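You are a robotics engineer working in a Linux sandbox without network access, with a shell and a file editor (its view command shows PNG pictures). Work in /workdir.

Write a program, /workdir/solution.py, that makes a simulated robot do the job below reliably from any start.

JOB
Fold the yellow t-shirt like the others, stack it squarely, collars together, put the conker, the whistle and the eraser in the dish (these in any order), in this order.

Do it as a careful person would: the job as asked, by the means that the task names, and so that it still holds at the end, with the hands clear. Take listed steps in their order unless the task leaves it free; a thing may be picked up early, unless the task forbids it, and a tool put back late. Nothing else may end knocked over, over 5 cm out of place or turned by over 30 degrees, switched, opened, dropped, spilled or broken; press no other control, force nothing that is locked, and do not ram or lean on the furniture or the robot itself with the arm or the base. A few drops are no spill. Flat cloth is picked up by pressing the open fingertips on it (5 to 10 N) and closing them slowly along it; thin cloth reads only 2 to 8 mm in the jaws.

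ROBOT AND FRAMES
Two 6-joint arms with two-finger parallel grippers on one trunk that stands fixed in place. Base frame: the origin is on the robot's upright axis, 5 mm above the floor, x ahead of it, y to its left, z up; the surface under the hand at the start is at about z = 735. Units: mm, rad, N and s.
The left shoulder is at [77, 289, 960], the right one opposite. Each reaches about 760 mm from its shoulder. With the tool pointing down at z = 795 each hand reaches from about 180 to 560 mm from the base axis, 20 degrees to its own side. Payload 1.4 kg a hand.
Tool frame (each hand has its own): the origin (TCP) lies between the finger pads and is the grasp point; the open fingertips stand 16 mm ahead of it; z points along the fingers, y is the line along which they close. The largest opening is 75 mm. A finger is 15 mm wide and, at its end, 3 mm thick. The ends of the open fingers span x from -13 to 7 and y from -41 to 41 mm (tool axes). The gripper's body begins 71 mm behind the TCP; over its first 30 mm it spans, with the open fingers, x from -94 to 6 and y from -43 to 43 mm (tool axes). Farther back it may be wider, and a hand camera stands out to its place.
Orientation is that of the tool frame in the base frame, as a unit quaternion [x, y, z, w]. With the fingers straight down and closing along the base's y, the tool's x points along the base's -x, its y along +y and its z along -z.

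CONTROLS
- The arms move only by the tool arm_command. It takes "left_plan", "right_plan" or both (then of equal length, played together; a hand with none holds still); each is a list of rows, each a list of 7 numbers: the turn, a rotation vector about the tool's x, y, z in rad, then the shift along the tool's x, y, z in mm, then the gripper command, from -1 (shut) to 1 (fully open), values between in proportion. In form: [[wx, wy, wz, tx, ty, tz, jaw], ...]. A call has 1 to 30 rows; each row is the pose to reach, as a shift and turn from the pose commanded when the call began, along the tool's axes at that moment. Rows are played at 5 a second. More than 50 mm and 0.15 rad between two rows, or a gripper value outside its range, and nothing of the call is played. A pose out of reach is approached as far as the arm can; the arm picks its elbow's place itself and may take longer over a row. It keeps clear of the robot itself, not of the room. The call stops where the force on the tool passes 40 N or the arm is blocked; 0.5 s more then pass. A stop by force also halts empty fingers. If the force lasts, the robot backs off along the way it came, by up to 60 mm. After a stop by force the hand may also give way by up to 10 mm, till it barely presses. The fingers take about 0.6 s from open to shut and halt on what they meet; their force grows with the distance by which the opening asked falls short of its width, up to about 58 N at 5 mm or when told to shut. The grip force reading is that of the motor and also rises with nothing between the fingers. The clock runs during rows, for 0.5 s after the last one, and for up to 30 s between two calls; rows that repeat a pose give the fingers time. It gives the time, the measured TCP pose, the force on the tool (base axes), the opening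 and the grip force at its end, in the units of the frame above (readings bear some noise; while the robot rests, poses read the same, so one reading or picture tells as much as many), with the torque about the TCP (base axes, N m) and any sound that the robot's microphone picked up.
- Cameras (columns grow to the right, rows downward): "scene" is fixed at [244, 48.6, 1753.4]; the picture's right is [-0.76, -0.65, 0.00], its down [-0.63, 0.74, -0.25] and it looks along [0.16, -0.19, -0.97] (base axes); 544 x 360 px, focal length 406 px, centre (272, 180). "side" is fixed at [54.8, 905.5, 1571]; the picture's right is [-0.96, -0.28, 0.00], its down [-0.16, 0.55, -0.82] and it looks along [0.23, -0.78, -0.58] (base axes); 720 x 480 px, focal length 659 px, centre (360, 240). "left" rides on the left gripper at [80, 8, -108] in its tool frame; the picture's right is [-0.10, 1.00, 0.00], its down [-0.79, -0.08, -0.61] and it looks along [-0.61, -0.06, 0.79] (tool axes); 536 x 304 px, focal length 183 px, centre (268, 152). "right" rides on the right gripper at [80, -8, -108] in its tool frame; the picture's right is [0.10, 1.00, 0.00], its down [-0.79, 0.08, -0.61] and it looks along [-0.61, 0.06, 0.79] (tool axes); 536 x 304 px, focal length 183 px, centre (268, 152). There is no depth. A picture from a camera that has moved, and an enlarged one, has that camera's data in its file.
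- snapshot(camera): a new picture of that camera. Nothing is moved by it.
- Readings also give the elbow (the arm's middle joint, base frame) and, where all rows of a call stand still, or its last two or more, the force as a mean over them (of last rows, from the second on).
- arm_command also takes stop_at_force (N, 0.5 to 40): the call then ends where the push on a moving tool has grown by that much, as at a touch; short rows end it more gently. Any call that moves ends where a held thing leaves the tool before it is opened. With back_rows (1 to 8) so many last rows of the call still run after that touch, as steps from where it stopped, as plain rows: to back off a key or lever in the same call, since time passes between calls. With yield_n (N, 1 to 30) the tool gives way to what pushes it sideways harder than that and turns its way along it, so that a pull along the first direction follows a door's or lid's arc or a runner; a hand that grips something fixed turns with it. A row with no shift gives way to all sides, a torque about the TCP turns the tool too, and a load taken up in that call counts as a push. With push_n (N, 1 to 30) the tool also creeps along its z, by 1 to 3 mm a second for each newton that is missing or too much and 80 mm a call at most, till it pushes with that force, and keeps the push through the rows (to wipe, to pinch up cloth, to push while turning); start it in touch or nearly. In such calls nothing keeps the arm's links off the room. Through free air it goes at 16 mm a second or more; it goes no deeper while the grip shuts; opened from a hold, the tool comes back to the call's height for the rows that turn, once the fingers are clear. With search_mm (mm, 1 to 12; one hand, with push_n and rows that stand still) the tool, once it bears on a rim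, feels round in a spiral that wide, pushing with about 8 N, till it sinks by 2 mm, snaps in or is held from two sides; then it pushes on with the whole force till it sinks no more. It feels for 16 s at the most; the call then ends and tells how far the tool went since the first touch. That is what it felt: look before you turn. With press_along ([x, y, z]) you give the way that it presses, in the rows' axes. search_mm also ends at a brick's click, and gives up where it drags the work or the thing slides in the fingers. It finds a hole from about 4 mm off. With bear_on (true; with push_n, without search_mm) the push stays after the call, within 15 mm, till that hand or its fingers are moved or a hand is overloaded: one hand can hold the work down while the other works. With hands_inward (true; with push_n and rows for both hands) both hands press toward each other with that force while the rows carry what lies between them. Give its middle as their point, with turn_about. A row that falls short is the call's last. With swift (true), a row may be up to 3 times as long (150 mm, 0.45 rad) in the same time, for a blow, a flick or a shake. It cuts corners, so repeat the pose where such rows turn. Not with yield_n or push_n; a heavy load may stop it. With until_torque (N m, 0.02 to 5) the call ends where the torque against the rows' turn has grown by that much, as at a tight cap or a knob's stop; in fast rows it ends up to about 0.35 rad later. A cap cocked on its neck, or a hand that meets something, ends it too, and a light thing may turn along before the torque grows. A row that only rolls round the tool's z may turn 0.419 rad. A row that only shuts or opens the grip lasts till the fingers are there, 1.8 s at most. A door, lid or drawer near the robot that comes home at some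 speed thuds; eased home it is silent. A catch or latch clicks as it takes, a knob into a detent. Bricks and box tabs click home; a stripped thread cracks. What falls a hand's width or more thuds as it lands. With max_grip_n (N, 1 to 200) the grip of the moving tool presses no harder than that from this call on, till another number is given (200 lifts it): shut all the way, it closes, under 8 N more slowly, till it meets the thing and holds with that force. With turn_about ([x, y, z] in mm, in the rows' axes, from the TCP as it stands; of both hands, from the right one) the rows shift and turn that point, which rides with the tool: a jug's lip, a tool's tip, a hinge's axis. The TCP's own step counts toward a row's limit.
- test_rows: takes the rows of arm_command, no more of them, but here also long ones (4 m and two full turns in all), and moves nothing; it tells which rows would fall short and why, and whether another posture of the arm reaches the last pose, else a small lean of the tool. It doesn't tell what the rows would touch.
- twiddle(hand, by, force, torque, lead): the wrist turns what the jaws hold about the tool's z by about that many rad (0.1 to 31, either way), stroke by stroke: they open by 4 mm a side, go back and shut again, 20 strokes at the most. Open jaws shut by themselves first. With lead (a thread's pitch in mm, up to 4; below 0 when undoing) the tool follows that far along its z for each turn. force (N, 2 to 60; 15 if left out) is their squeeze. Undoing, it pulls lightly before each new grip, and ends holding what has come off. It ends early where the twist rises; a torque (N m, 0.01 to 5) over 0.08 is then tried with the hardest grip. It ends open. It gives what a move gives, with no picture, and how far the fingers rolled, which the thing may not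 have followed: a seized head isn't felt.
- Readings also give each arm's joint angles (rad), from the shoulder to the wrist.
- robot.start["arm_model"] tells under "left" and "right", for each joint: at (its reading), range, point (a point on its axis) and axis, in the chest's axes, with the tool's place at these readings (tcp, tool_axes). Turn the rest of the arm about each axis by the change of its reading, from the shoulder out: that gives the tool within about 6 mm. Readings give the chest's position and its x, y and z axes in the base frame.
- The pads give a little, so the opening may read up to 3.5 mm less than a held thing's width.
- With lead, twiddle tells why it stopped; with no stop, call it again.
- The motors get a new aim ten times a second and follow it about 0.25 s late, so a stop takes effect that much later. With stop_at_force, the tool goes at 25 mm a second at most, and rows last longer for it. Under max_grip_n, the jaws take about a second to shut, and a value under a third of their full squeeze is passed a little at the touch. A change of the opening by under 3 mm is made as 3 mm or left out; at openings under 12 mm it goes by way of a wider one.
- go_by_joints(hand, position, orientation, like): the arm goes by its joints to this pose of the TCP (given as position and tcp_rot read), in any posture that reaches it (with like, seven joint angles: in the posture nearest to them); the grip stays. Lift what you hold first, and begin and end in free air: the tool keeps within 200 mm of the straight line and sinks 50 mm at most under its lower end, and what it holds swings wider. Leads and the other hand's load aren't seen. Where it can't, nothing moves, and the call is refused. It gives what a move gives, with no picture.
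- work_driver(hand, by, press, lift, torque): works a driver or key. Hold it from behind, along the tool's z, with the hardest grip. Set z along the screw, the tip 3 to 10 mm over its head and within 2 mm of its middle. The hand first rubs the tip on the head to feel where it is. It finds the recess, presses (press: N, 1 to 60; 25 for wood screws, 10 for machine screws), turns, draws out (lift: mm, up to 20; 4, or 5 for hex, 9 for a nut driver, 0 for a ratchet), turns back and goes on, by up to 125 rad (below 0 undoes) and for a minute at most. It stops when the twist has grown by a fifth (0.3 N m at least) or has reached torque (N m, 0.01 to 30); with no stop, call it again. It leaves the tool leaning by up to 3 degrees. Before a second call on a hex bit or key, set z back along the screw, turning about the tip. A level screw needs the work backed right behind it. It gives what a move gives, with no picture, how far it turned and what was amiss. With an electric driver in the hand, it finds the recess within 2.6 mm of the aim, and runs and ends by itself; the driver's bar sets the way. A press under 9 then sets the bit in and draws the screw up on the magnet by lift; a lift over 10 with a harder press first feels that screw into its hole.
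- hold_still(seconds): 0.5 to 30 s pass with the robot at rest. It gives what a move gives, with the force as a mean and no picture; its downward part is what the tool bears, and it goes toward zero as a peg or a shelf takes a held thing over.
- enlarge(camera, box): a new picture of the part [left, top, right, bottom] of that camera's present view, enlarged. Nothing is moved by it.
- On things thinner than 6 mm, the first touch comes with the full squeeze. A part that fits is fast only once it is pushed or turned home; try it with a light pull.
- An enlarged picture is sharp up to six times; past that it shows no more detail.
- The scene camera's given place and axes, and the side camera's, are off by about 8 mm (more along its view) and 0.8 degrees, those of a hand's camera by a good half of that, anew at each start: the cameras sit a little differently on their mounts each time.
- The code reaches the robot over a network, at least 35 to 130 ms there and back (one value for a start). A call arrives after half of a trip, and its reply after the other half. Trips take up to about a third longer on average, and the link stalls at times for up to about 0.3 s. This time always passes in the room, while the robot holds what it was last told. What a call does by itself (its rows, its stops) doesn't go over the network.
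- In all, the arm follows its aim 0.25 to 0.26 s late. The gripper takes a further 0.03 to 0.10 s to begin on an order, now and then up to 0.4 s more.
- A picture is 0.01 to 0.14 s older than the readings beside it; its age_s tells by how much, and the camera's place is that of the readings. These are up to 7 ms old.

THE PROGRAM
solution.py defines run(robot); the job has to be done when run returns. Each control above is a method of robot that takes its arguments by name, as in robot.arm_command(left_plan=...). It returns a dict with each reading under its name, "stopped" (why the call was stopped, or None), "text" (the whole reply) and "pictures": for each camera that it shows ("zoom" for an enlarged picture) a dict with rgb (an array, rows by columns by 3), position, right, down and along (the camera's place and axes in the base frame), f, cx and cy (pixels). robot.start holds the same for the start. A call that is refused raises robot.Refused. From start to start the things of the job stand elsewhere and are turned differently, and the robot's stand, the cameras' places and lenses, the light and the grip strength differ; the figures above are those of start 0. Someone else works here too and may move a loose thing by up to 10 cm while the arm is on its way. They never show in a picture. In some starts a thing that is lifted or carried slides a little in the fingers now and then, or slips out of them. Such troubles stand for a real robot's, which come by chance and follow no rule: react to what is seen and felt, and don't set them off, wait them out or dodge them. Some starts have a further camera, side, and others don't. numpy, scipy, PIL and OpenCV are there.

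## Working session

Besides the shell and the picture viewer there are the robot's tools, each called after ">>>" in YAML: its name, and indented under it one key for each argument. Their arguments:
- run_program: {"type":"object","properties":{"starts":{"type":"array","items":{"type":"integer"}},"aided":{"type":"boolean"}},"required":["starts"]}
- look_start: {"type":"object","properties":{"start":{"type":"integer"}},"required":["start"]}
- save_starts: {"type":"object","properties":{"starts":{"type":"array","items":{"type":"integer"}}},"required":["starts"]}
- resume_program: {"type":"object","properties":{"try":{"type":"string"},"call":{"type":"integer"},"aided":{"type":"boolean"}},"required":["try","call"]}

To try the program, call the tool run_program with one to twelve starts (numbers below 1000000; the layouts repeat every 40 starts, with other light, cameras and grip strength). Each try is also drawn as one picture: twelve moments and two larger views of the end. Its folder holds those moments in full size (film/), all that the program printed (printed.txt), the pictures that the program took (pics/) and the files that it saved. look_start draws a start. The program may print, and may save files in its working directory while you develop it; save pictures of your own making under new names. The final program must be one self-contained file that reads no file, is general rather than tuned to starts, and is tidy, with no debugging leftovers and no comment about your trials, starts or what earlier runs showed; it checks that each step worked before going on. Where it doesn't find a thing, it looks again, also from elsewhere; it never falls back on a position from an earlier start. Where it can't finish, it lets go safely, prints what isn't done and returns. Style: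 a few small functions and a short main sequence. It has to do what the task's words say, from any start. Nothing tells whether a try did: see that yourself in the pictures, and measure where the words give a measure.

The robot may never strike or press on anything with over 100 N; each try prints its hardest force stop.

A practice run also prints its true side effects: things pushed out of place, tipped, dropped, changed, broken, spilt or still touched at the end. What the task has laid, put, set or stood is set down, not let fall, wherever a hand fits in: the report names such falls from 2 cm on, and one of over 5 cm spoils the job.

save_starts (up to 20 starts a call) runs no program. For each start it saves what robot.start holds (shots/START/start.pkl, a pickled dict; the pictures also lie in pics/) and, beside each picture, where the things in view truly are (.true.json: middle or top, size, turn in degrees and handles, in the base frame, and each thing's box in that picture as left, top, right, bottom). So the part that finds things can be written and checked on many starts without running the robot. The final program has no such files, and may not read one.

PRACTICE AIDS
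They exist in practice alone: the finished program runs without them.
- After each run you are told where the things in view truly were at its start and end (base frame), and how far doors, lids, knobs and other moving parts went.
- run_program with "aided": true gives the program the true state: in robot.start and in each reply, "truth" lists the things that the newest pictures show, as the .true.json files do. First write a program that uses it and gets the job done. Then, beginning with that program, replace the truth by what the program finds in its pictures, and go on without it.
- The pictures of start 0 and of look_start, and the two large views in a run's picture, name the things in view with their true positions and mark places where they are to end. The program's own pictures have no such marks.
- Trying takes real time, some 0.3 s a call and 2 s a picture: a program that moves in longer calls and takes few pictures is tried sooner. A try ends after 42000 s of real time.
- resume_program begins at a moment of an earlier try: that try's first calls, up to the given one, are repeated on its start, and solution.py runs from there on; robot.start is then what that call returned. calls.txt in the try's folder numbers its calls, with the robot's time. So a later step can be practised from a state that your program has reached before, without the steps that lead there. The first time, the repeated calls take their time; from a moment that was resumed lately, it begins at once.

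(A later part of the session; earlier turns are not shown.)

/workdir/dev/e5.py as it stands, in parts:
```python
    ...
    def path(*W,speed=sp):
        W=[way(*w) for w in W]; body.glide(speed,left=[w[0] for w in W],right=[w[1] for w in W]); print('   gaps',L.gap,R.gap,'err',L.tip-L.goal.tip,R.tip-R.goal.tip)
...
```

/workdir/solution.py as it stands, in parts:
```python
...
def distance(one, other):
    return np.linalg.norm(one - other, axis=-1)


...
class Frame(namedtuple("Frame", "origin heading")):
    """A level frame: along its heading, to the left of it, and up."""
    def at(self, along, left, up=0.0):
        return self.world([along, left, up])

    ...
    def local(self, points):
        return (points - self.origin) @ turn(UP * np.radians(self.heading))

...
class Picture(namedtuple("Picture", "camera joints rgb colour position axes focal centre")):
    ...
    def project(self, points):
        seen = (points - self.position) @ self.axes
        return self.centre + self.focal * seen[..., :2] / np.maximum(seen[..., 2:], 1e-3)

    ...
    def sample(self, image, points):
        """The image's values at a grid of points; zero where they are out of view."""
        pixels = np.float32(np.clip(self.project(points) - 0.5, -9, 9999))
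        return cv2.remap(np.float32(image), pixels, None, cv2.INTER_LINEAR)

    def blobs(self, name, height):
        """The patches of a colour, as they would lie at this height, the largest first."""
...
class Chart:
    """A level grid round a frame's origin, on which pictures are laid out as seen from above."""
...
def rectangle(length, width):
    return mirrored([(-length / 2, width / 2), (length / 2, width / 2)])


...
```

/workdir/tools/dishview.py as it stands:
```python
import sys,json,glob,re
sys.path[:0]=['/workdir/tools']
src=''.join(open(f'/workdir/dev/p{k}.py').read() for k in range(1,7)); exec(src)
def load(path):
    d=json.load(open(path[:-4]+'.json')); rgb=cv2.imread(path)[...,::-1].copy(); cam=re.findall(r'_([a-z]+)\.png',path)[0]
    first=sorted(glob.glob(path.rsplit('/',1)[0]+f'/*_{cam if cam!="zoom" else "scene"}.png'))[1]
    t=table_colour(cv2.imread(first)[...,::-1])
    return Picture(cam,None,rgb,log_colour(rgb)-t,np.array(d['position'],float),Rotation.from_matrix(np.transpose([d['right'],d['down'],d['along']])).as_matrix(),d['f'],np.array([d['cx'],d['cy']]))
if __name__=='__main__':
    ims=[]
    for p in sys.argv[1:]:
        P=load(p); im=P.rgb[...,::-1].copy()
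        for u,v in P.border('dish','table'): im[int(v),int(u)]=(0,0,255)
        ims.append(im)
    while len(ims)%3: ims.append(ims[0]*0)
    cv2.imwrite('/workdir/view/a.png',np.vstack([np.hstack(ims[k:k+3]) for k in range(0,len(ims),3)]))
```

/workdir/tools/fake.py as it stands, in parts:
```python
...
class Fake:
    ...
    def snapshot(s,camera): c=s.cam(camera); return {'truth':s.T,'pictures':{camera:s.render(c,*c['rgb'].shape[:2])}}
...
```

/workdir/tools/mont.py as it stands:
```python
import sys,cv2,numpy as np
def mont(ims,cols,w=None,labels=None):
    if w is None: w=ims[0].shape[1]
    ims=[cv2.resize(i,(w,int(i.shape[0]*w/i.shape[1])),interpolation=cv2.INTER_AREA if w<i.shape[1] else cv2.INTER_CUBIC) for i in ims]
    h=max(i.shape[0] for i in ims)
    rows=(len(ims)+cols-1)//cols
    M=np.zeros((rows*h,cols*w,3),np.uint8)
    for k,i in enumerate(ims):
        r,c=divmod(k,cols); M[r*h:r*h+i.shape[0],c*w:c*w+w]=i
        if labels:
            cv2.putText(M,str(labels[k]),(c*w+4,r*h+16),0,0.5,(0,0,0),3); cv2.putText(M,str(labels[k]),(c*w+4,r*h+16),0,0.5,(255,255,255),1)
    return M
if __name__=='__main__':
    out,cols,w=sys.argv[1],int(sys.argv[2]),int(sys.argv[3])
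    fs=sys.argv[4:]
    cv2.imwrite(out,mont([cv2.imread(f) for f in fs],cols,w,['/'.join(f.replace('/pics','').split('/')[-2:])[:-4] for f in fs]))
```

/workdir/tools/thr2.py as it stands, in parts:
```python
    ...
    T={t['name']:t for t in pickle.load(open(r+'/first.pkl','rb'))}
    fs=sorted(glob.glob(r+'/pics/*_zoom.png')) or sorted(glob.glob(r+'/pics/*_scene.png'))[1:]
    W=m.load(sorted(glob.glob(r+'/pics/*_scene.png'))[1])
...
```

>>> run_program:
  starts: [600,602,603,604,606,607,608,609,610,611,615,619]

```text
start 600: the program ran to its end; ended at 330 s after 164 calls; force stops 1, the hardest at 40 N; side effects: none; picture: runs/028_start600/film.png
truly, at the start (base frame, mm): yellow t-shirt middle [524.0, 205.0, 732.0], its own corners (two of the hem, then the upper outer ends) [[325.0, 410.0, 732.0], [266.0, 82.0, 732.0], [592.0, -64.0, 733.0], [681.0, 433.0, 733.0]], the middle of its top edge [723.0, 169.0, 732.0], 100% lying open; conker middle [267.0, -93.0, 742.0], turned 78.0 degrees; finds dish top [281.0, -281.0, 734.0], turned -96.0 degrees; whistle middle [352.0, -82.0, 739.0], turned 168.0 degrees; eraser middle [427.0, -71.0, 738.0], turned -39.0 degrees; dish middle [281.0, -281.0, 744.0], turned -96.0 degrees; folded green t-shirt middle [486.0, -241.0, 782.0], turned -100.0 degrees; folded white t-shirt middle [488.0, -251.0, 761.0], turned -99.0 degrees; folded blue t-shirt middle [494.0, -248.0, 740.0], turned -102.0 degrees
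truly, at the end (base frame, mm): yellow t-shirt middle [484.0, -247.0, 805.0], its own corners (two of the hem, then the upper outer ends) [[588.0, -240.0, 794.0], [582.0, -283.0, 794.0], [526.0, -198.0, 793.0], [496.0, -295.0, 806.0]], the middle of its top edge [585.0, -265.0, 818.0], 25% lying open; conker middle [284.0, -252.0, 746.0], turned 67.0 degrees; finds dish top [283.0, -280.0, 734.0], turned -97.0 degrees; whistle middle [304.0, -304.0, 743.0], turned 106.0 degrees; eraser middle [260.0, -309.0, 742.0], turned -97.0 degrees
Trying again, as a move stopped in row 6 (right hand): the force on the tool passed its limit at 40 N (the readings are from after the stop); the commanded pose is now the measured one
Trying again, as a small thing is no longer where it was

start 602: the program ran to its end; ended at 295 s after 143 calls; force stops 0; side effects: none; picture: runs/028_start602/film.png
truly, at the start (base frame, mm): yellow t-shirt middle [587.0, 276.0, 733.0], its own corners (two of the hem, then the upper outer ends) [[360.0, 449.0, 733.0], [350.0, 117.0, 733.0], [693.0, 21.0, 733.0], [709.0, 525.0, 734.0]], the middle of its top edge [789.0, 270.0, 733.0], 100% lying open; conker middle [434.0, -116.0, 743.0], turned -83.0 degrees; finds dish top [423.0, -271.0, 735.0], turned -88.0 degrees; whistle middle [368.0, -9.0, 740.0], turned -33.0 degrees; eraser middle [437.0, -16.0, 739.0], turned 12.0 degrees; dish middle [423.0, -271.0, 745.0], turned -88.0 degrees; folded green t-shirt middle [645.0, -206.0, 783.0], turned -92.0 degrees; folded white t-shirt middle [648.0, -216.0, 762.0], turned -91.0 degrees; folded blue t-shirt middle [654.0, -212.0, 741.0], turned -94.0 degrees
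truly, at the end (base frame, mm): yellow t-shirt middle [637.0, -211.0, 806.0], its own corners (two of the hem, then the upper outer ends) [[737.0, -177.0, 795.0], [728.0, -217.0, 795.0], [670.0, -147.0, 794.0], [654.0, -261.0, 803.0]], the middle of its top edge [744.0, -221.0, 797.0], 25% lying open; conker middle [422.0, -244.0, 747.0], turned -167.0 degrees; finds dish top [423.0, -271.0, 735.0], turned -88.0 degrees; whistle middle [401.0, -291.0, 744.0], turned -64.0 degrees; eraser middle [439.0, -297.0, 743.0], turned 108.0 degrees

start 603: the program ran to its end; ended at 277 s after 135 calls; force stops 0; side effects: none; picture: runs/028_start603/film.png
truly, at the start (base frame, mm): yellow t-shirt middle [546.0, 248.0, 733.0], its own corners (two of the hem, then the upper outer ends) [[324.0, 427.0, 733.0], [305.0, 95.0, 733.0], [647.0, -10.0, 734.0], [675.0, 494.0, 734.0]], the middle of its top edge [749.0, 237.0, 733.0], 100% lying open; conker middle [379.0, -108.0, 743.0], turned 124.0 degrees; finds dish top [390.0, -218.0, 735.0], turned -94.0 degrees; whistle middle [331.0, -36.0, 740.0], turned -136.0 degrees; eraser middle [412.0, -39.0, 739.0], turned 18.0 degrees; dish middle [390.0, -218.0, 745.0], turned -94.0 degrees; folded green t-shirt middle [595.0, -153.0, 783.0], turned -86.0 degrees; folded white t-shirt middle [601.0, -156.0, 762.0], turned -85.0 degrees; folded blue t-shirt middle [606.0, -152.0, 741.0], turned -87.0 degrees
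truly, at the end (base frame, mm): yellow t-shirt middle [588.0, -157.0, 806.0], its own corners (two of the hem, then the upper outer ends) [[684.0, -131.0, 795.0], [697.0, -176.0, 795.0], [623.0, -101.0, 794.0], [603.0, -202.0, 805.0]], the middle of its top edge [689.0, -155.0, 818.0], 26% lying open; conker middle [389.0, -180.0, 747.0], turned -91.0 degrees; finds dish top [390.0, -218.0, 735.0], turned -94.0 degrees; whistle middle [364.0, -228.0, 744.0], turned -98.0 degrees; eraser middle [404.0, -248.0, 743.0], turned -79.0 degrees

start 604: the program ran to its end; ended at 322 s after 153 calls; force stops 0; side effects: none; picture: runs/028_start604/film.png
truly, at the start (base frame, mm): yellow t-shirt middle [546.0, 333.0, 733.0], its own corners (two of the hem, then the upper outer ends) [[325.0, 514.0, 732.0], [304.0, 182.0, 733.0], [645.0, 74.0, 733.0], [677.0, 578.0, 733.0]], the middle of its top edge [748.0, 320.0, 732.0], 100% lying open; conker middle [417.0, 73.0, 742.0], turned -129.0 degrees; finds dish top [341.0, -154.0, 734.0], turned -88.0 degrees; whistle middle [371.0, -31.0, 739.0], turned -123.0 degrees; eraser middle [297.0, -43.0, 738.0], turned -108.0 degrees; dish middle [341.0, -154.0, 744.0], turned -88.0 degrees; folded green t-shirt middle [574.0, -101.0, 782.0], turned -92.0 degrees; folded white t-shirt middle [577.0, -109.0, 761.0], turned -91.0 degrees; folded blue t-shirt middle [583.0, -105.0, 740.0], turned -94.0 degrees
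truly, at the end (base frame, mm): yellow t-shirt middle [573.0, -107.0, 805.0], its own corners (two of the hem, then the upper outer ends) [[667.0, -80.0, 794.0], [671.0, -123.0, 794.0], [603.0, -61.0, 794.0], [582.0, -142.0, 805.0]], the middle of its top edge [682.0, -98.0, 800.0], 27% lying open; conker middle [336.0, -122.0, 746.0], turned 90.0 degrees; finds dish top [341.0, -154.0, 734.0], turned -88.0 degrees; whistle middle [351.0, -172.0, 743.0], turned -82.0 degrees; eraser middle [318.0, -173.0, 742.0], turned -103.0 degrees

start 606: the program ran to its end; ended at 397 s after 181 calls; force stops 0; side effects: none; picture: runs/028_start606/film.png
truly, at the start (base frame, mm): yellow t-shirt middle [518.0, 432.0, 744.0], its own corners (two of the hem, then the upper outer ends) [[278.0, 587.0, 744.0], [295.0, 254.0, 744.0], [645.0, 186.0, 745.0], [620.0, 690.0, 745.0]], the middle of its top edge [720.0, 443.0, 743.0], 100% lying open; conker middle [421.0, 157.0, 754.0], turned -109.0 degrees; finds dish top [386.0, -63.0, 746.0], turned -81.0 degrees; whistle middle [494.0, 158.0, 751.0], turned 3.0 degrees; eraser middle [293.0, 208.0, 750.0], turned -80.0 degrees; dish middle [386.0, -63.0, 756.0], turned -81.0 degrees; folded green t-shirt middle [595.0, -19.0, 794.0], turned -85.0 degrees; folded white t-shirt middle [599.0, -26.0, 773.0], turned -84.0 degrees; folded blue t-shirt middle [604.0, -21.0, 752.0], turned -86.0 degrees
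truly, at the end (base frame, mm): yellow t-shirt middle [589.0, -16.0, 816.0], its own corners (two of the hem, then the upper outer ends) [[681.0, 14.0, 806.0], [691.0, -14.0, 805.0], [614.0, 48.0, 805.0], [612.0, -48.0, 814.0]], the middle of its top edge [702.0, -8.0, 816.0], 27% lying open; conker middle [374.0, -33.0, 758.0], turned 0.0 degrees; finds dish top [385.0, -64.0, 746.0], turned -80.0 degrees; whistle middle [395.0, -78.0, 755.0], turned -62.0 degrees; eraser middle [367.0, -86.0, 754.0], turned 115.0 degrees

start 607: the program ran to its end; ended at 293 s after 140 calls; force stops 0; side effects: none; picture: runs/028_start607/film.png
truly, at the start (base frame, mm): yellow t-shirt middle [592.0, 191.0, 746.0], its own corners (two of the hem, then the upper outer ends) [[381.0, 383.0, 746.0], [342.0, 53.0, 746.0], [676.0, -73.0, 747.0], [735.0, 428.0, 747.0]], the middle of its top edge [793.0, 167.0, 746.0], 100% lying open; conker middle [335.0, -158.0, 756.0], turned 176.0 degrees; finds dish top [379.0, -309.0, 748.0], turned -93.0 degrees; whistle middle [349.0, -57.0, 753.0], turned -10.0 degrees; eraser middle [424.0, -48.0, 752.0], turned -29.0 degrees; dish middle [379.0, -309.0, 758.0], turned -93.0 degrees; folded green t-shirt middle [582.0, -209.0, 796.0], turned -91.0 degrees; folded white t-shirt middle [588.0, -214.0, 775.0], turned -90.0 degrees; folded blue t-shirt middle [592.0, -210.0, 754.0], turned -92.0 degrees
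truly, at the end (base frame, mm): yellow t-shirt middle [569.0, -209.0, 820.0], its own corners (two of the hem, then the upper outer ends) [[673.0, -180.0, 808.0], [635.0, -188.0, 808.0], [606.0, -153.0, 807.0], [585.0, -247.0, 821.0]], the middle of its top edge [680.0, -196.0, 808.0], 27% lying open; conker middle [381.0, -278.0, 760.0], turned -124.0 degrees; finds dish top [381.0, -308.0, 748.0], turned -93.0 degrees; whistle middle [368.0, -325.0, 757.0], turned 101.0 degrees; eraser middle [396.0, -330.0, 756.0], turned 88.0 degrees

start 608: the program ran to its end; ended at 276 s after 136 calls; force stops 0; side effects: none; picture: runs/028_start608/film.png
truly, at the start (base frame, mm): yellow t-shirt middle [506.0, 297.0, 743.0], its own corners (two of the hem, then the upper outer ends) [[271.0, 458.0, 743.0], [278.0, 126.0, 743.0], [626.0, 47.0, 744.0], [616.0, 551.0, 744.0]], the middle of its top edge [709.0, 301.0, 743.0], 100% lying open; conker middle [394.0, -104.0, 753.0], turned -7.0 degrees; finds dish top [362.0, -211.0, 745.0], turned -80.0 degrees; whistle middle [317.0, 35.0, 750.0], turned 61.0 degrees; eraser middle [389.0, 41.0, 749.0], turned 10.0 degrees; dish middle [362.0, -211.0, 755.0], turned -80.0 degrees; folded green t-shirt middle [575.0, -96.0, 793.0], turned -80.0 degrees; folded white t-shirt middle [581.0, -98.0, 772.0], turned -79.0 degrees; folded blue t-shirt middle [586.0, -93.0, 751.0], turned -81.0 degrees
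truly, at the end (base frame, mm): yellow t-shirt middle [568.0, -100.0, 816.0], its own corners (two of the hem, then the upper outer ends) [[661.0, -52.0, 805.0], [682.0, -110.0, 805.0], [579.0, -46.0, 804.0], [604.0, -133.0, 813.0]], the middle of its top edge [668.0, -82.0, 811.0], 26% lying open; conker middle [356.0, -179.0, 757.0], turned 13.0 degrees; finds dish top [362.0, -211.0, 745.0], turned -80.0 degrees; whistle middle [349.0, -234.0, 754.0], turned 103.0 degrees; eraser middle [385.0, -235.0, 753.0], turned -65.0 degrees

start 609: the program ran to its end; ended at 303 s after 141 calls; force stops 0; side effects: none; picture: runs/028_start609/film.png
truly, at the start (base frame, mm): yellow t-shirt middle [470.0, 291.0, 752.0], its own corners (two of the hem, then the upper outer ends) [[251.0, 475.0, 751.0], [226.0, 143.0, 752.0], [564.0, 31.0, 752.0], [603.0, 534.0, 752.0]], the middle of its top edge [672.0, 276.0, 751.0], 100% lying open; conker middle [294.0, -64.0, 761.0], turned 30.0 degrees; finds dish top [290.0, -250.0, 753.0], turned 77.0 degrees; whistle middle [286.0, -1.0, 758.0], turned 174.0 degrees; eraser middle [355.0, 2.0, 757.0], turned -31.0 degrees; dish middle [290.0, -250.0, 763.0], turned 77.0 degrees; folded green t-shirt middle [509.0, -185.0, 801.0], turned -91.0 degrees; folded white t-shirt middle [514.0, -191.0, 780.0], turned -90.0 degrees; folded blue t-shirt middle [518.0, -187.0, 759.0], turned -92.0 degrees
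truly, at the end (base frame, mm): yellow t-shirt middle [502.0, -184.0, 824.0], its own corners (two of the hem, then the upper outer ends) [[603.0, -160.0, 813.0], [603.0, -183.0, 813.0], [523.0, -119.0, 813.0], [530.0, -224.0, 821.0]], the middle of its top edge [611.0, -183.0, 822.0], 26% lying open; conker middle [296.0, -221.0, 765.0], turned 17.0 degrees; finds dish top [290.0, -250.0, 753.0], turned 77.0 degrees; whistle middle [268.0, -275.0, 762.0], turned 80.0 degrees; eraser middle [300.0, -277.0, 761.0], turned 80.0 degrees

start 610: the program ran to its end; ended at 307 s after 140 calls; force stops 0; side effects: none; picture: runs/028_start610/film.png
truly, at the start (base frame, mm): yellow t-shirt middle [576.0, 249.0, 747.0], its own corners (two of the hem, then the upper outer ends) [[356.0, 430.0, 747.0], [334.0, 98.0, 747.0], [674.0, -10.0, 747.0], [707.0, 493.0, 747.0]], the middle of its top edge [778.0, 236.0, 746.0], 100% lying open; conker middle [404.0, -177.0, 757.0], turned -95.0 degrees; finds dish top [411.0, -279.0, 749.0], turned -85.0 degrees; whistle middle [463.0, -173.0, 754.0], turned -173.0 degrees; eraser middle [400.0, -95.0, 753.0], turned -64.0 degrees; dish middle [411.0, -279.0, 759.0], turned -85.0 degrees
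truly, at the end (base frame, mm): yellow t-shirt middle [627.0, -210.0, 821.0], its own corners (two of the hem, then the upper outer ends) [[724.0, -157.0, 810.0], [733.0, -202.0, 809.0], [645.0, -135.0, 808.0], [656.0, -249.0, 816.0]], the middle of its top edge [727.0, -201.0, 815.0], 24% lying open; conker middle [403.0, -250.0, 761.0], turned 8.0 degrees; finds dish top [411.0, -279.0, 749.0], turned -85.0 degrees; whistle middle [439.0, -297.0, 758.0], turned 134.0 degrees; eraser middle [391.0, -300.0, 757.0], turned -85.0 degrees

start 611: the program ran to its end; ended at 336 s after 159 calls; force stops 0; side effects: none; picture: runs/028_start611/film.png
truly, at the start (base frame, mm): yellow t-shirt middle [494.0, 306.0, 738.0], its own corners (two of the hem, then the upper outer ends) [[255.0, 461.0, 738.0], [271.0, 129.0, 739.0], [621.0, 60.0, 739.0], [597.0, 564.0, 739.0]], the middle of its top edge [697.0, 316.0, 738.0], 100% lying open; conker middle [271.0, -15.0, 748.0], turned 19.0 degrees; finds dish top [335.0, -154.0, 740.0], turned -178.0 degrees; whistle middle [467.0, 4.0, 745.0], turned -75.0 degrees; eraser middle [339.0, 48.0, 744.0], turned -11.0 degrees; dish middle [335.0, -154.0, 750.0], turned -178.0 degrees; folded green t-shirt middle [557.0, -155.0, 788.0], turned -82.0 degrees; folded white t-shirt middle [564.0, -159.0, 767.0], turned -81.0 degrees; folded blue t-shirt middle [567.0, -154.0, 746.0], turned -83.0 degrees
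truly, at the end (base frame, mm): yellow t-shirt middle [549.0, -154.0, 811.0], its own corners (two of the hem, then the upper outer ends) [[643.0, -110.0, 800.0], [643.0, -145.0, 800.0], [578.0, -89.0, 799.0], [576.0, -197.0, 808.0]], the middle of its top edge [651.0, -138.0, 804.0], 25% lying open; conker middle [362.0, -156.0, 752.0], turned 148.0 degrees; finds dish top [337.0, -155.0, 740.0], turned -177.0 degrees; whistle middle [324.0, -179.0, 749.0], turned 48.0 degrees; eraser middle [319.0, -143.0, 748.0], turned 167.0 degrees

start 615: the program ran to its end; ended at 373 s after 178 calls; force stops 0; side effects: none; picture: runs/028_start615/film.png
truly, at the start (base frame, mm): yellow t-shirt middle [551.0, 352.0, 752.0], its own corners (two of the hem, then the upper outer ends) [[341.0, 545.0, 752.0], [301.0, 215.0, 752.0], [634.0, 88.0, 753.0], [695.0, 589.0, 753.0]], the middle of its top edge [752.0, 328.0, 752.0], 100% lying open; conker middle [408.0, 101.0, 762.0], turned -139.0 degrees; finds dish top [352.0, -157.0, 754.0], turned -74.0 degrees; whistle middle [413.0, 29.0, 759.0], turned 35.0 degrees; eraser middle [336.0, 129.0, 758.0], turned 33.0 degrees; dish middle [352.0, -157.0, 764.0], turned -74.0 degrees; folded green t-shirt middle [580.0, -106.0, 802.0], turned -94.0 degrees; folded white t-shirt middle [586.0, -111.0, 781.0], turned -93.0 degrees
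truly, at the end (base frame, mm): yellow t-shirt middle [568.0, -101.0, 825.0], its own corners (two of the hem, then the upper outer ends) [[672.0, -69.0, 814.0], [662.0, -117.0, 814.0], [567.0, -43.0, 813.0], [619.0, -124.0, 821.0]], the middle of its top edge [678.0, -124.0, 820.0], 28% lying open; conker middle [343.0, -123.0, 766.0], turned 71.0 degrees; finds dish top [352.0, -157.0, 754.0], turned -74.0 degrees; whistle middle [374.0, -177.0, 763.0], turned -43.0 degrees; eraser middle [345.0, -186.0, 762.0], turned -74.0 degrees

start 619: the program ran to its end; ended at 378 s after 175 calls; force stops 0; side effects: none; picture: runs/028_start619/film.png
truly, at the start (base frame, mm): yellow t-shirt middle [485.0, 421.0, 750.0], its own corners (two of the hem, then the upper outer ends) [[239.0, 567.0, 749.0], [269.0, 235.0, 750.0], [621.0, 180.0, 750.0], [577.0, 683.0, 750.0]], the middle of its top edge [687.0, 439.0, 749.0], 100% lying open; conker middle [344.0, -21.0, 759.0], turned -56.0 degrees; finds dish top [390.0, -130.0, 751.0], turned -81.0 degrees; whistle middle [446.0, 136.0, 756.0], turned -85.0 degrees; eraser middle [344.0, 141.0, 755.0], turned 152.0 degrees; dish middle [390.0, -130.0, 761.0], turned -81.0 degrees; folded green t-shirt middle [595.0, -10.0, 799.0], turned -79.0 degrees
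truly, at the end (base frame, mm): yellow t-shirt middle [599.0, -18.0, 821.0], its own corners (two of the hem, then the upper outer ends) [[693.0, 24.0, 811.0], [706.0, -17.0, 811.0], [629.0, 36.0, 811.0], [622.0, -64.0, 819.0]], the middle of its top edge [704.0, 12.0, 824.0], 27% lying open; conker middle [383.0, -100.0, 763.0], turned 131.0 degrees; finds dish top [389.0, -130.0, 751.0], turned -81.0 degrees; whistle middle [418.0, -148.0, 760.0], turned 83.0 degrees; eraser middle [377.0, -156.0, 759.0], turned 129.0 degrees
```

```bash
cd /workdir; md5sum solution.py; cat > tools/fin.py <<'EOF'
"""top views + edge measures of unaided runs, from the program's own scene close-ups"""
import sys,glob; run=sys.argv[1]; sys.argv=['x']; sys.path.insert(0,'/workdir/tools')
from dishview import *
tiles=[]
for r in sorted(glob.glob(f'runs/{run}_start*'),key=lambda d:int(d.split('start')[1])):
    Z=[load(f) for f in sorted(glob.glob(r+'/pics/*_zoom.png'))]; h=741
    b=next(Z[0].blobs('green',h+58)); F=Frame(b.frame.at(0,0,-58),b.frame.heading); G=F.local(b.points)[:,:2]
    P=min(Z,key=lambda P:distance(P.project(F.at(0,0,100))/P.rgb.shape[1::-1],0.5)-P.focal/1e4)
    Y=F.local(next(P.blobs('yellow',h+84)).points)[:,:2]
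    im=np.uint8(P.sample(P.rgb,Chart(Frame(F.at(0,0,84),F.heading),160,150,1.0).points)).transpose(1,0,2)[::-1,::-1,::-1].copy()
    cv2.rectangle(im,(150-95,160-115),(150+95,160+115),(255,0,255),1); cv2.putText(im,r.split('start')[1],(3,20),0,.7,(255,255,255),2); tiles.append(im)
    print(r.split('start')[1],'edges off',(Y.min(0)-G.min(0)).round(),(Y.max(0)-G.max(0)).round(),'size',np.ptp(Y,axis=0).round(),'green',np.ptp(G,axis=0).round())
while len(tiles)%6: tiles.append(tiles[0]*0)
cv2.imwrite('view/a.png',np.vstack([np.hstack(tiles[k:k+6]) for k in range(0,len(tiles),6)]))
EOF
python3 tools/fin.py 028; grep -n -B8 -A6 -i "stop" runs/028_start600/calls.txt | cut -c1-170; ls runs/028_start600/pics | grep png | tail -28 | tr '\n' ' '
```

```text
65de94d8906031b46c3d7b2002b6763b  solution.py
101_zoom.png 102_scene.png 103_scene.png 104_zoom.png 109_right.png 113_right.png 118_right.png 122_right.png 130_scene.png 131_scene.png 132_zoom.png 138_right.png 144_right.png 151_scene.png 152_scene.png 153_zoom.png 159_right.png 163_right.png 167_right.png 172_scene.png 173_scene.png 174_zoom.png 178_right.png 184_right.png 188_right.png 194_scene.png 195_scene.png 196_zoom.png Traceback (most recent call last):
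  File "/workdir/tools/fin.py", line 14, in <module>
    cv2.imwrite('view/a.png',np.vstack([np.hstack(tiles[k:k+6]) for k in range(0,len(tiles),6)]))
                             ~~~~~~~~~^^^^^^^^^^^^^^^^^^^^^^^^^^^^^^^^^^^^^^^^^^^^^^^^^^^^^^^^^^
    return _nx.concatenate(arrs, 0, dtype=dtype, casting=casting)
           ~~~~~~~~~~~~~~~^^^^^^^^^^^^^^^^^^^^^^^^^^^^^^^^^^^^^^^
ValueError: need at least one array to concatenate
```

View /workdir/view/a.png

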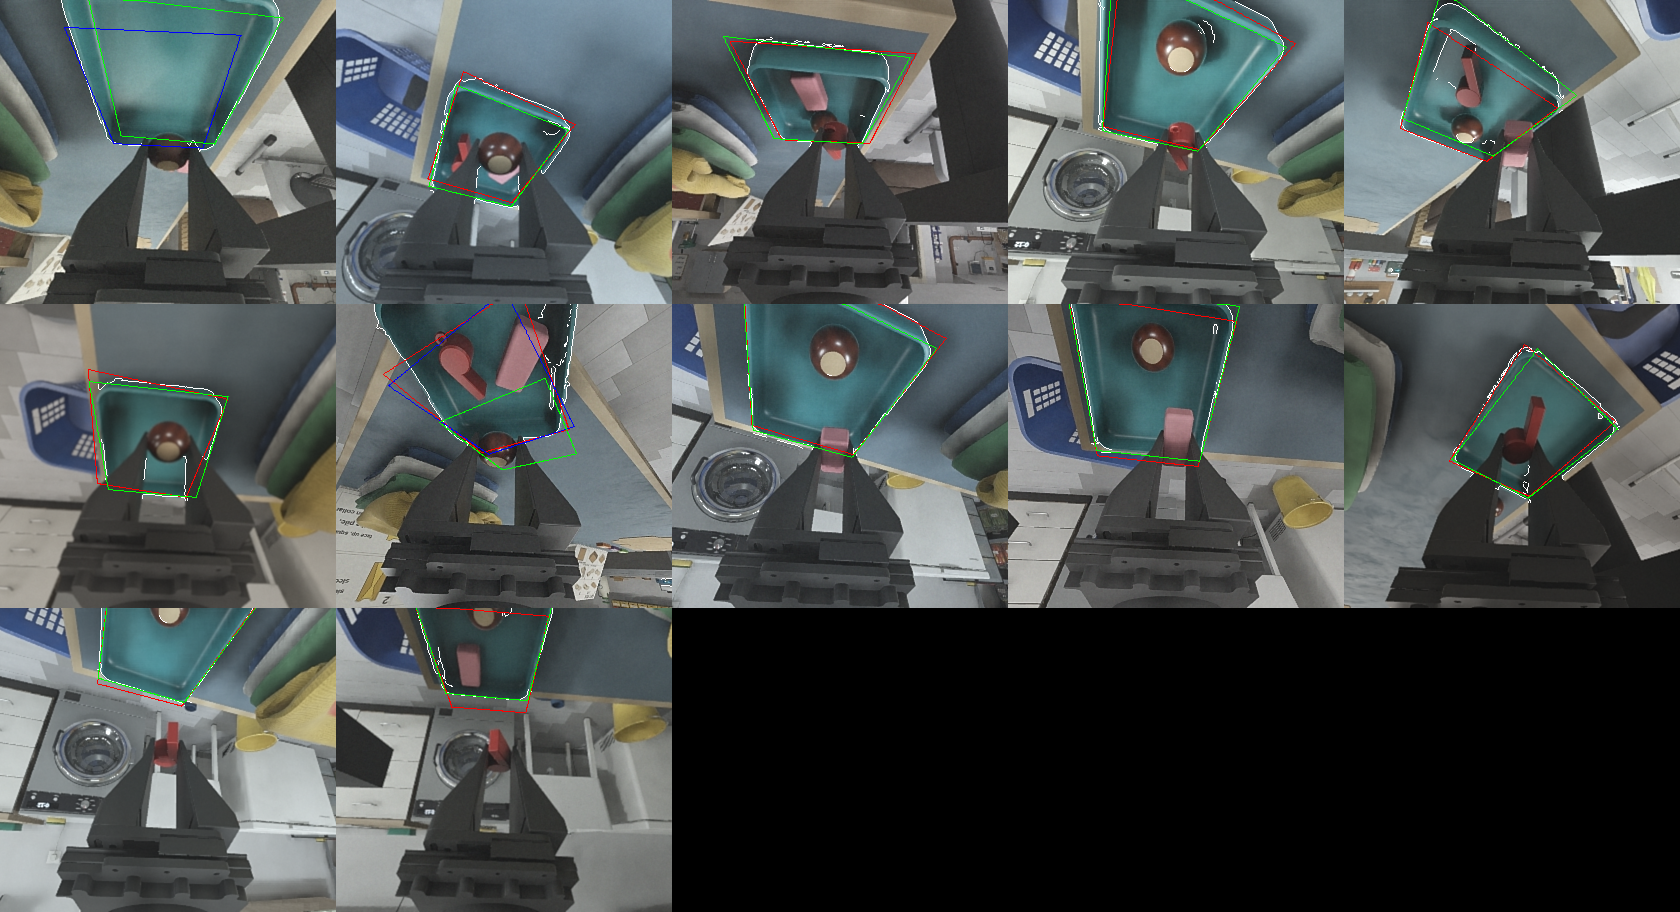

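```bash
cd /workdir; sed -i 's/run=sys.argv\[1\]/RUN=sys.argv[1]/; s/{run}_start/{RUN}_start/' tools/fin.py; rm view/a.png; python3 tools/fin.py 028; sed -n 88,112p runs/028_start600/calls.txt | cut -c1-130
```

```text
600 edges off [11. -7.] [4. 2.] size [212. 187.] green [219. 178.]
602 edges off [ 2. -3.] [1. 2.] size [222. 189.] green [222. 183.]
603 edges off [-0. -7.] [-1.  4.] size [222. 191.] green [223. 180.]
604 edges off [ 14. -11.] [16.  3.] size [218. 190.] green [216. 175.]
606 edges off [3. 3.] [ 9. 10.] size [225. 188.] green [219. 181.]
607 edges off [-9. -2.] [4. 5.] size [232. 186.] green [219. 179.]
608 edges off [ 2. -7.] [1. 2.] size [221. 191.] green [221. 181.]
609 edges off [2. 4.] [ 7. 12.] size [224. 186.] green [219. 179.]
610 edges off [5. 5.] [2. 3.] size [216. 176.] green [219. 178.]
611 edges off [3. 1.] [-2.  6.] size [218. 189.] green [223. 183.]
615 edges off [-11.  -1.] [ 5. 16.] size [234. 197.] green [218. 179.]
619 edges off [13. -9.] [14.  0.] size [228. 194.] green [226. 184.]
88 170.1 s arm_command
89 174.4 s arm_command
90 175.8 s arm_command
91 175.9 s snapshot
92 177.7 s arm_command
93 183.3 s arm_command
94 184.7 s arm_command
95 184.7 s snapshot
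96 187.9 s arm_command
97 193.4 s arm_command
98 193.5 s snapshot
99 195.2 s arm_command
100 196.3 s arm_command
101 197.3 s arm_command
102 199.1 s arm_command
103 202.9 s arm_command
104 206.1 s arm_command
105 206.2 s snapshot
106 206.2 s snapshot
107 206.3 s enlarge
108 210.1 s arm_command
109 217.2 s arm_command
110 219.0 s arm_command
111 220.3 s arm_command
112 220.4 s snapshot
```

View /workdir/view/a.png

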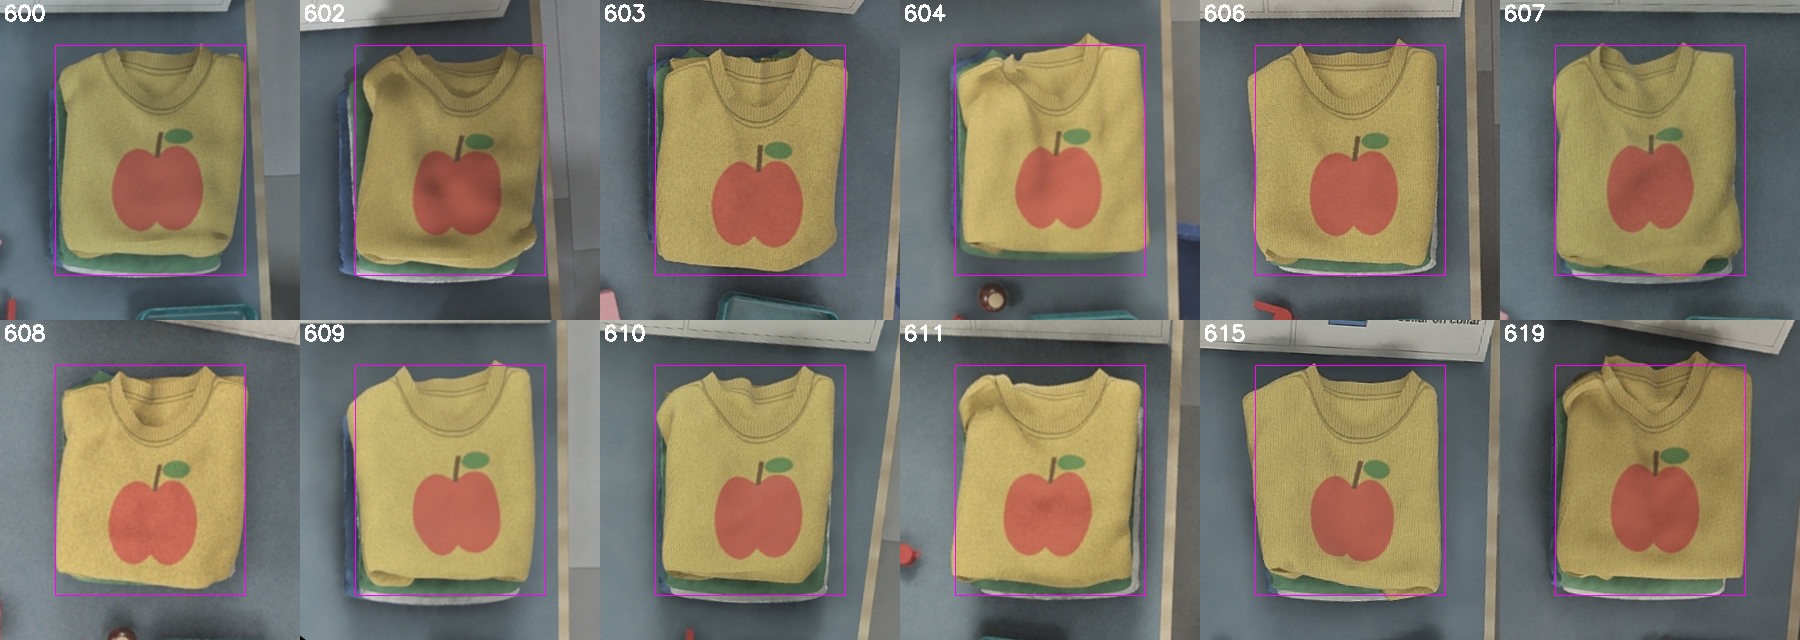

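```bash
cd /workdir; R=runs/028_start600; sed -n 84,104p $R/calls.txt | tr '\n' ';'; ls $R/film | tr '\n' ' '; for f in 109 113 118 122; do python3 -c "
import json;d=json.load(open('$R/pics/${f}_right.json'));print({k:d[k] for k in d if k in('position','along','time_s')})"; done; python3 tools/mont.py view/a.png 3 480 $R/pics/{104_zoom,109_right,113_right,118_right,122_right,132_zoom}.png
```

```text
84 163.7 s arm_command;85 166.8 s arm_command;86 168.2 s arm_command;87 168.2 s snapshot;88 170.1 s arm_command;89 174.4 s arm_command;90 175.8 s arm_command;91 175.9 s snapshot;92 177.7 s arm_command;93 183.3 s arm_command;94 184.7 s arm_command;95 184.7 s snapshot;96 187.9 s arm_command;97 193.4 s arm_command;98 193.5 s snapshot;99 195.2 s arm_command;100 196.3 s arm_command;101 197.3 s arm_command;102 199.1 s arm_command;103 202.9 s arm_command;104 206.1 s arm_command;00_0s.png 01_16s.png 02_56s.png 03_64s.png 04_94s.png 05_116s.png 06_160s.png 07_188s.png 08_241s.png 09_274s.png 10_330s.png 11_330s.png {'position': [264.2, -169.0, 915.6], 'along': [0.107, 0.553, -0.8263]}
{'position': [208.9, -47.9, 910.0], 'along': [0.4428, -0.4147, -0.795]}
{'position': [313.9, -159.6, 914.6], 'along': [-0.3038, 0.4971, -0.8128]}
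{'position': [328.5, -319.1, 904.7], 'along': [-0.2571, 0.5434, -0.7992]}
```

View /workdir/view/a.png

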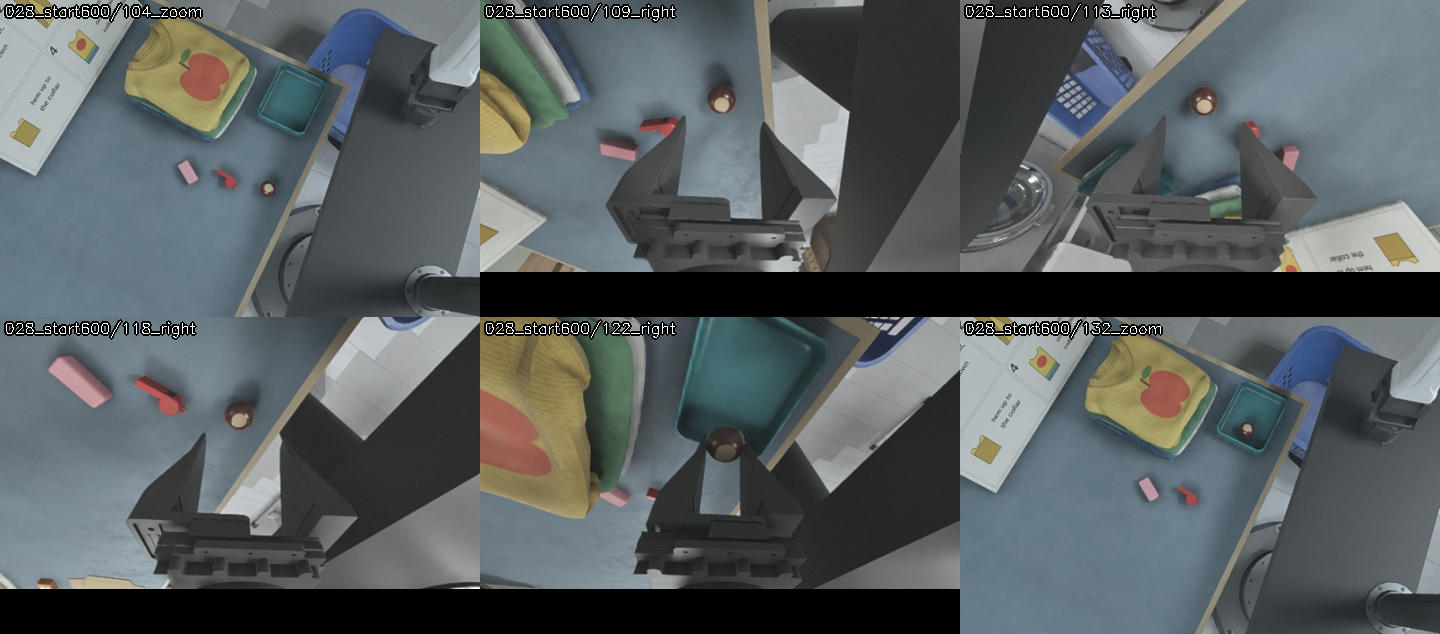

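```bash
cd /workdir; cp solution.py final_a.py; cat > solution.py <<'EOF'
import cv2
def run(robot):
    s=robot.start
    print({k:v for k,v in s.items() if k.startswith('right') or k=='stopped'})
    for c in('right','scene','side'):
        try: r=robot.snapshot(camera=c); cv2.imwrite(f'x_{c}.png',r['pictures'][c]['rgb'][...,::-1])
        except robot.Refused: continue
        if c=='right': print([(t['name'],t.get('centre')) for t in r['truth']])
EOF
```

```text
(no output)
```

>>> resume_program:
  try: "028_start600"
  call: 99
  aided: true

```text
start 600: the program ran to its end; ended at 195 s after 3 calls; force stops 1, the hardest at 40 N; side effects: found conker is still touched; picture: runs/029_start600/film.png
truly, at the start (base frame, mm): yellow t-shirt middle [524.0, 205.0, 732.0], its own corners (two of the hem, then the upper outer ends) [[325.0, 410.0, 732.0], [266.0, 82.0, 732.0], [592.0, -64.0, 733.0], [681.0, 433.0, 733.0]], the middle of its top edge [723.0, 169.0, 732.0], 100% lying open; conker middle [267.0, -93.0, 742.0], turned 78.0 degrees; finds dish top [281.0, -281.0, 734.0], turned -96.0 degrees; whistle middle [352.0, -82.0, 739.0], turned 168.0 degrees; eraser middle [427.0, -71.0, 738.0], turned -39.0 degrees; dish middle [281.0, -281.0, 744.0], turned -96.0 degrees; folded green t-shirt middle [486.0, -241.0, 782.0], turned -100.0 degrees; folded white t-shirt middle [488.0, -251.0, 761.0], turned -99.0 degrees; folded blue t-shirt middle [494.0, -248.0, 740.0], turned -102.0 degrees
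truly, at the end (base frame, mm): yellow t-shirt middle [484.0, -247.0, 805.0], its own corners (two of the hem, then the upper outer ends) [[588.0, -240.0, 794.0], [582.0, -283.0, 794.0], [526.0, -198.0, 793.0], [496.0, -295.0, 806.0]], the middle of its top edge [585.0, -265.0, 818.0], 25% lying open; conker middle [283.0, -252.0, 746.0], turned 67.0 degrees; finds dish top [283.0, -280.0, 734.0], turned -97.0 degrees; whistle middle [352.0, -82.0, 739.0], turned 168.0 degrees; eraser middle [427.0, -71.0, 738.0], turned -39.0 degrees; dish middle [283.0, -280.0, 744.0], turned -97.0 degrees; folded white t-shirt middle [488.0, -251.0, 761.0], turned -99.0 degrees; folded green t-shirt middle [486.0, -241.0, 782.0], turned -100.0 degrees; folded blue t-shirt middle [494.0, -248.0, 740.0], turned -102.0 degrees
{'stopped': 'stopped in row 6 (right hand): the force on the tool passed its limit at 40 N (the readings are from after the stop); the commanded pose is now the measured one', 'right_position': [288.9, -250.4, 756.1], 'right_tcp_rot': [0.795, -0.605, -0.013, 0.038], 'right_ft_force': [-0.4, -0.4, -0.1], 'right_moment': [-0.02, 0.04, -0.01], 'right_finger_gap': 41.4, 'right_grasp_force': 0.1, 'right_joint angles': [0.412, 0.377, 0.0, 2.428, 0.417, 1.585, -1.431], 'right_elbow': [166.8, -253.0, 1205.9], "right joints allow a turn about the tool's z of": [3.665, -0.524]}
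[('yellow t-shirt', [484.0, -247.0, 805.0]), ('conker', [286.0, -252.0, 746.0]), ('finds dish', None), ('whistle', [352.0, -82.0, 739.0]), ('eraser', [427.0, -71.0, 738.0]), ('dish', [283.0, -280.0, 744.0]), ('folded white t-shirt', [488.0, -251.0, 761.0]), ('folded green t-shirt', [486.0, -241.0, 782.0]), ('folded blue t-shirt', [494.0, -248.0, 740.0])]
```

```bash
cd /workdir; cp final_a.py solution.py; python3 tools/mont.py view/a.png 3 520 runs/029_start600/x_*.png
```

```text
(no output)
```

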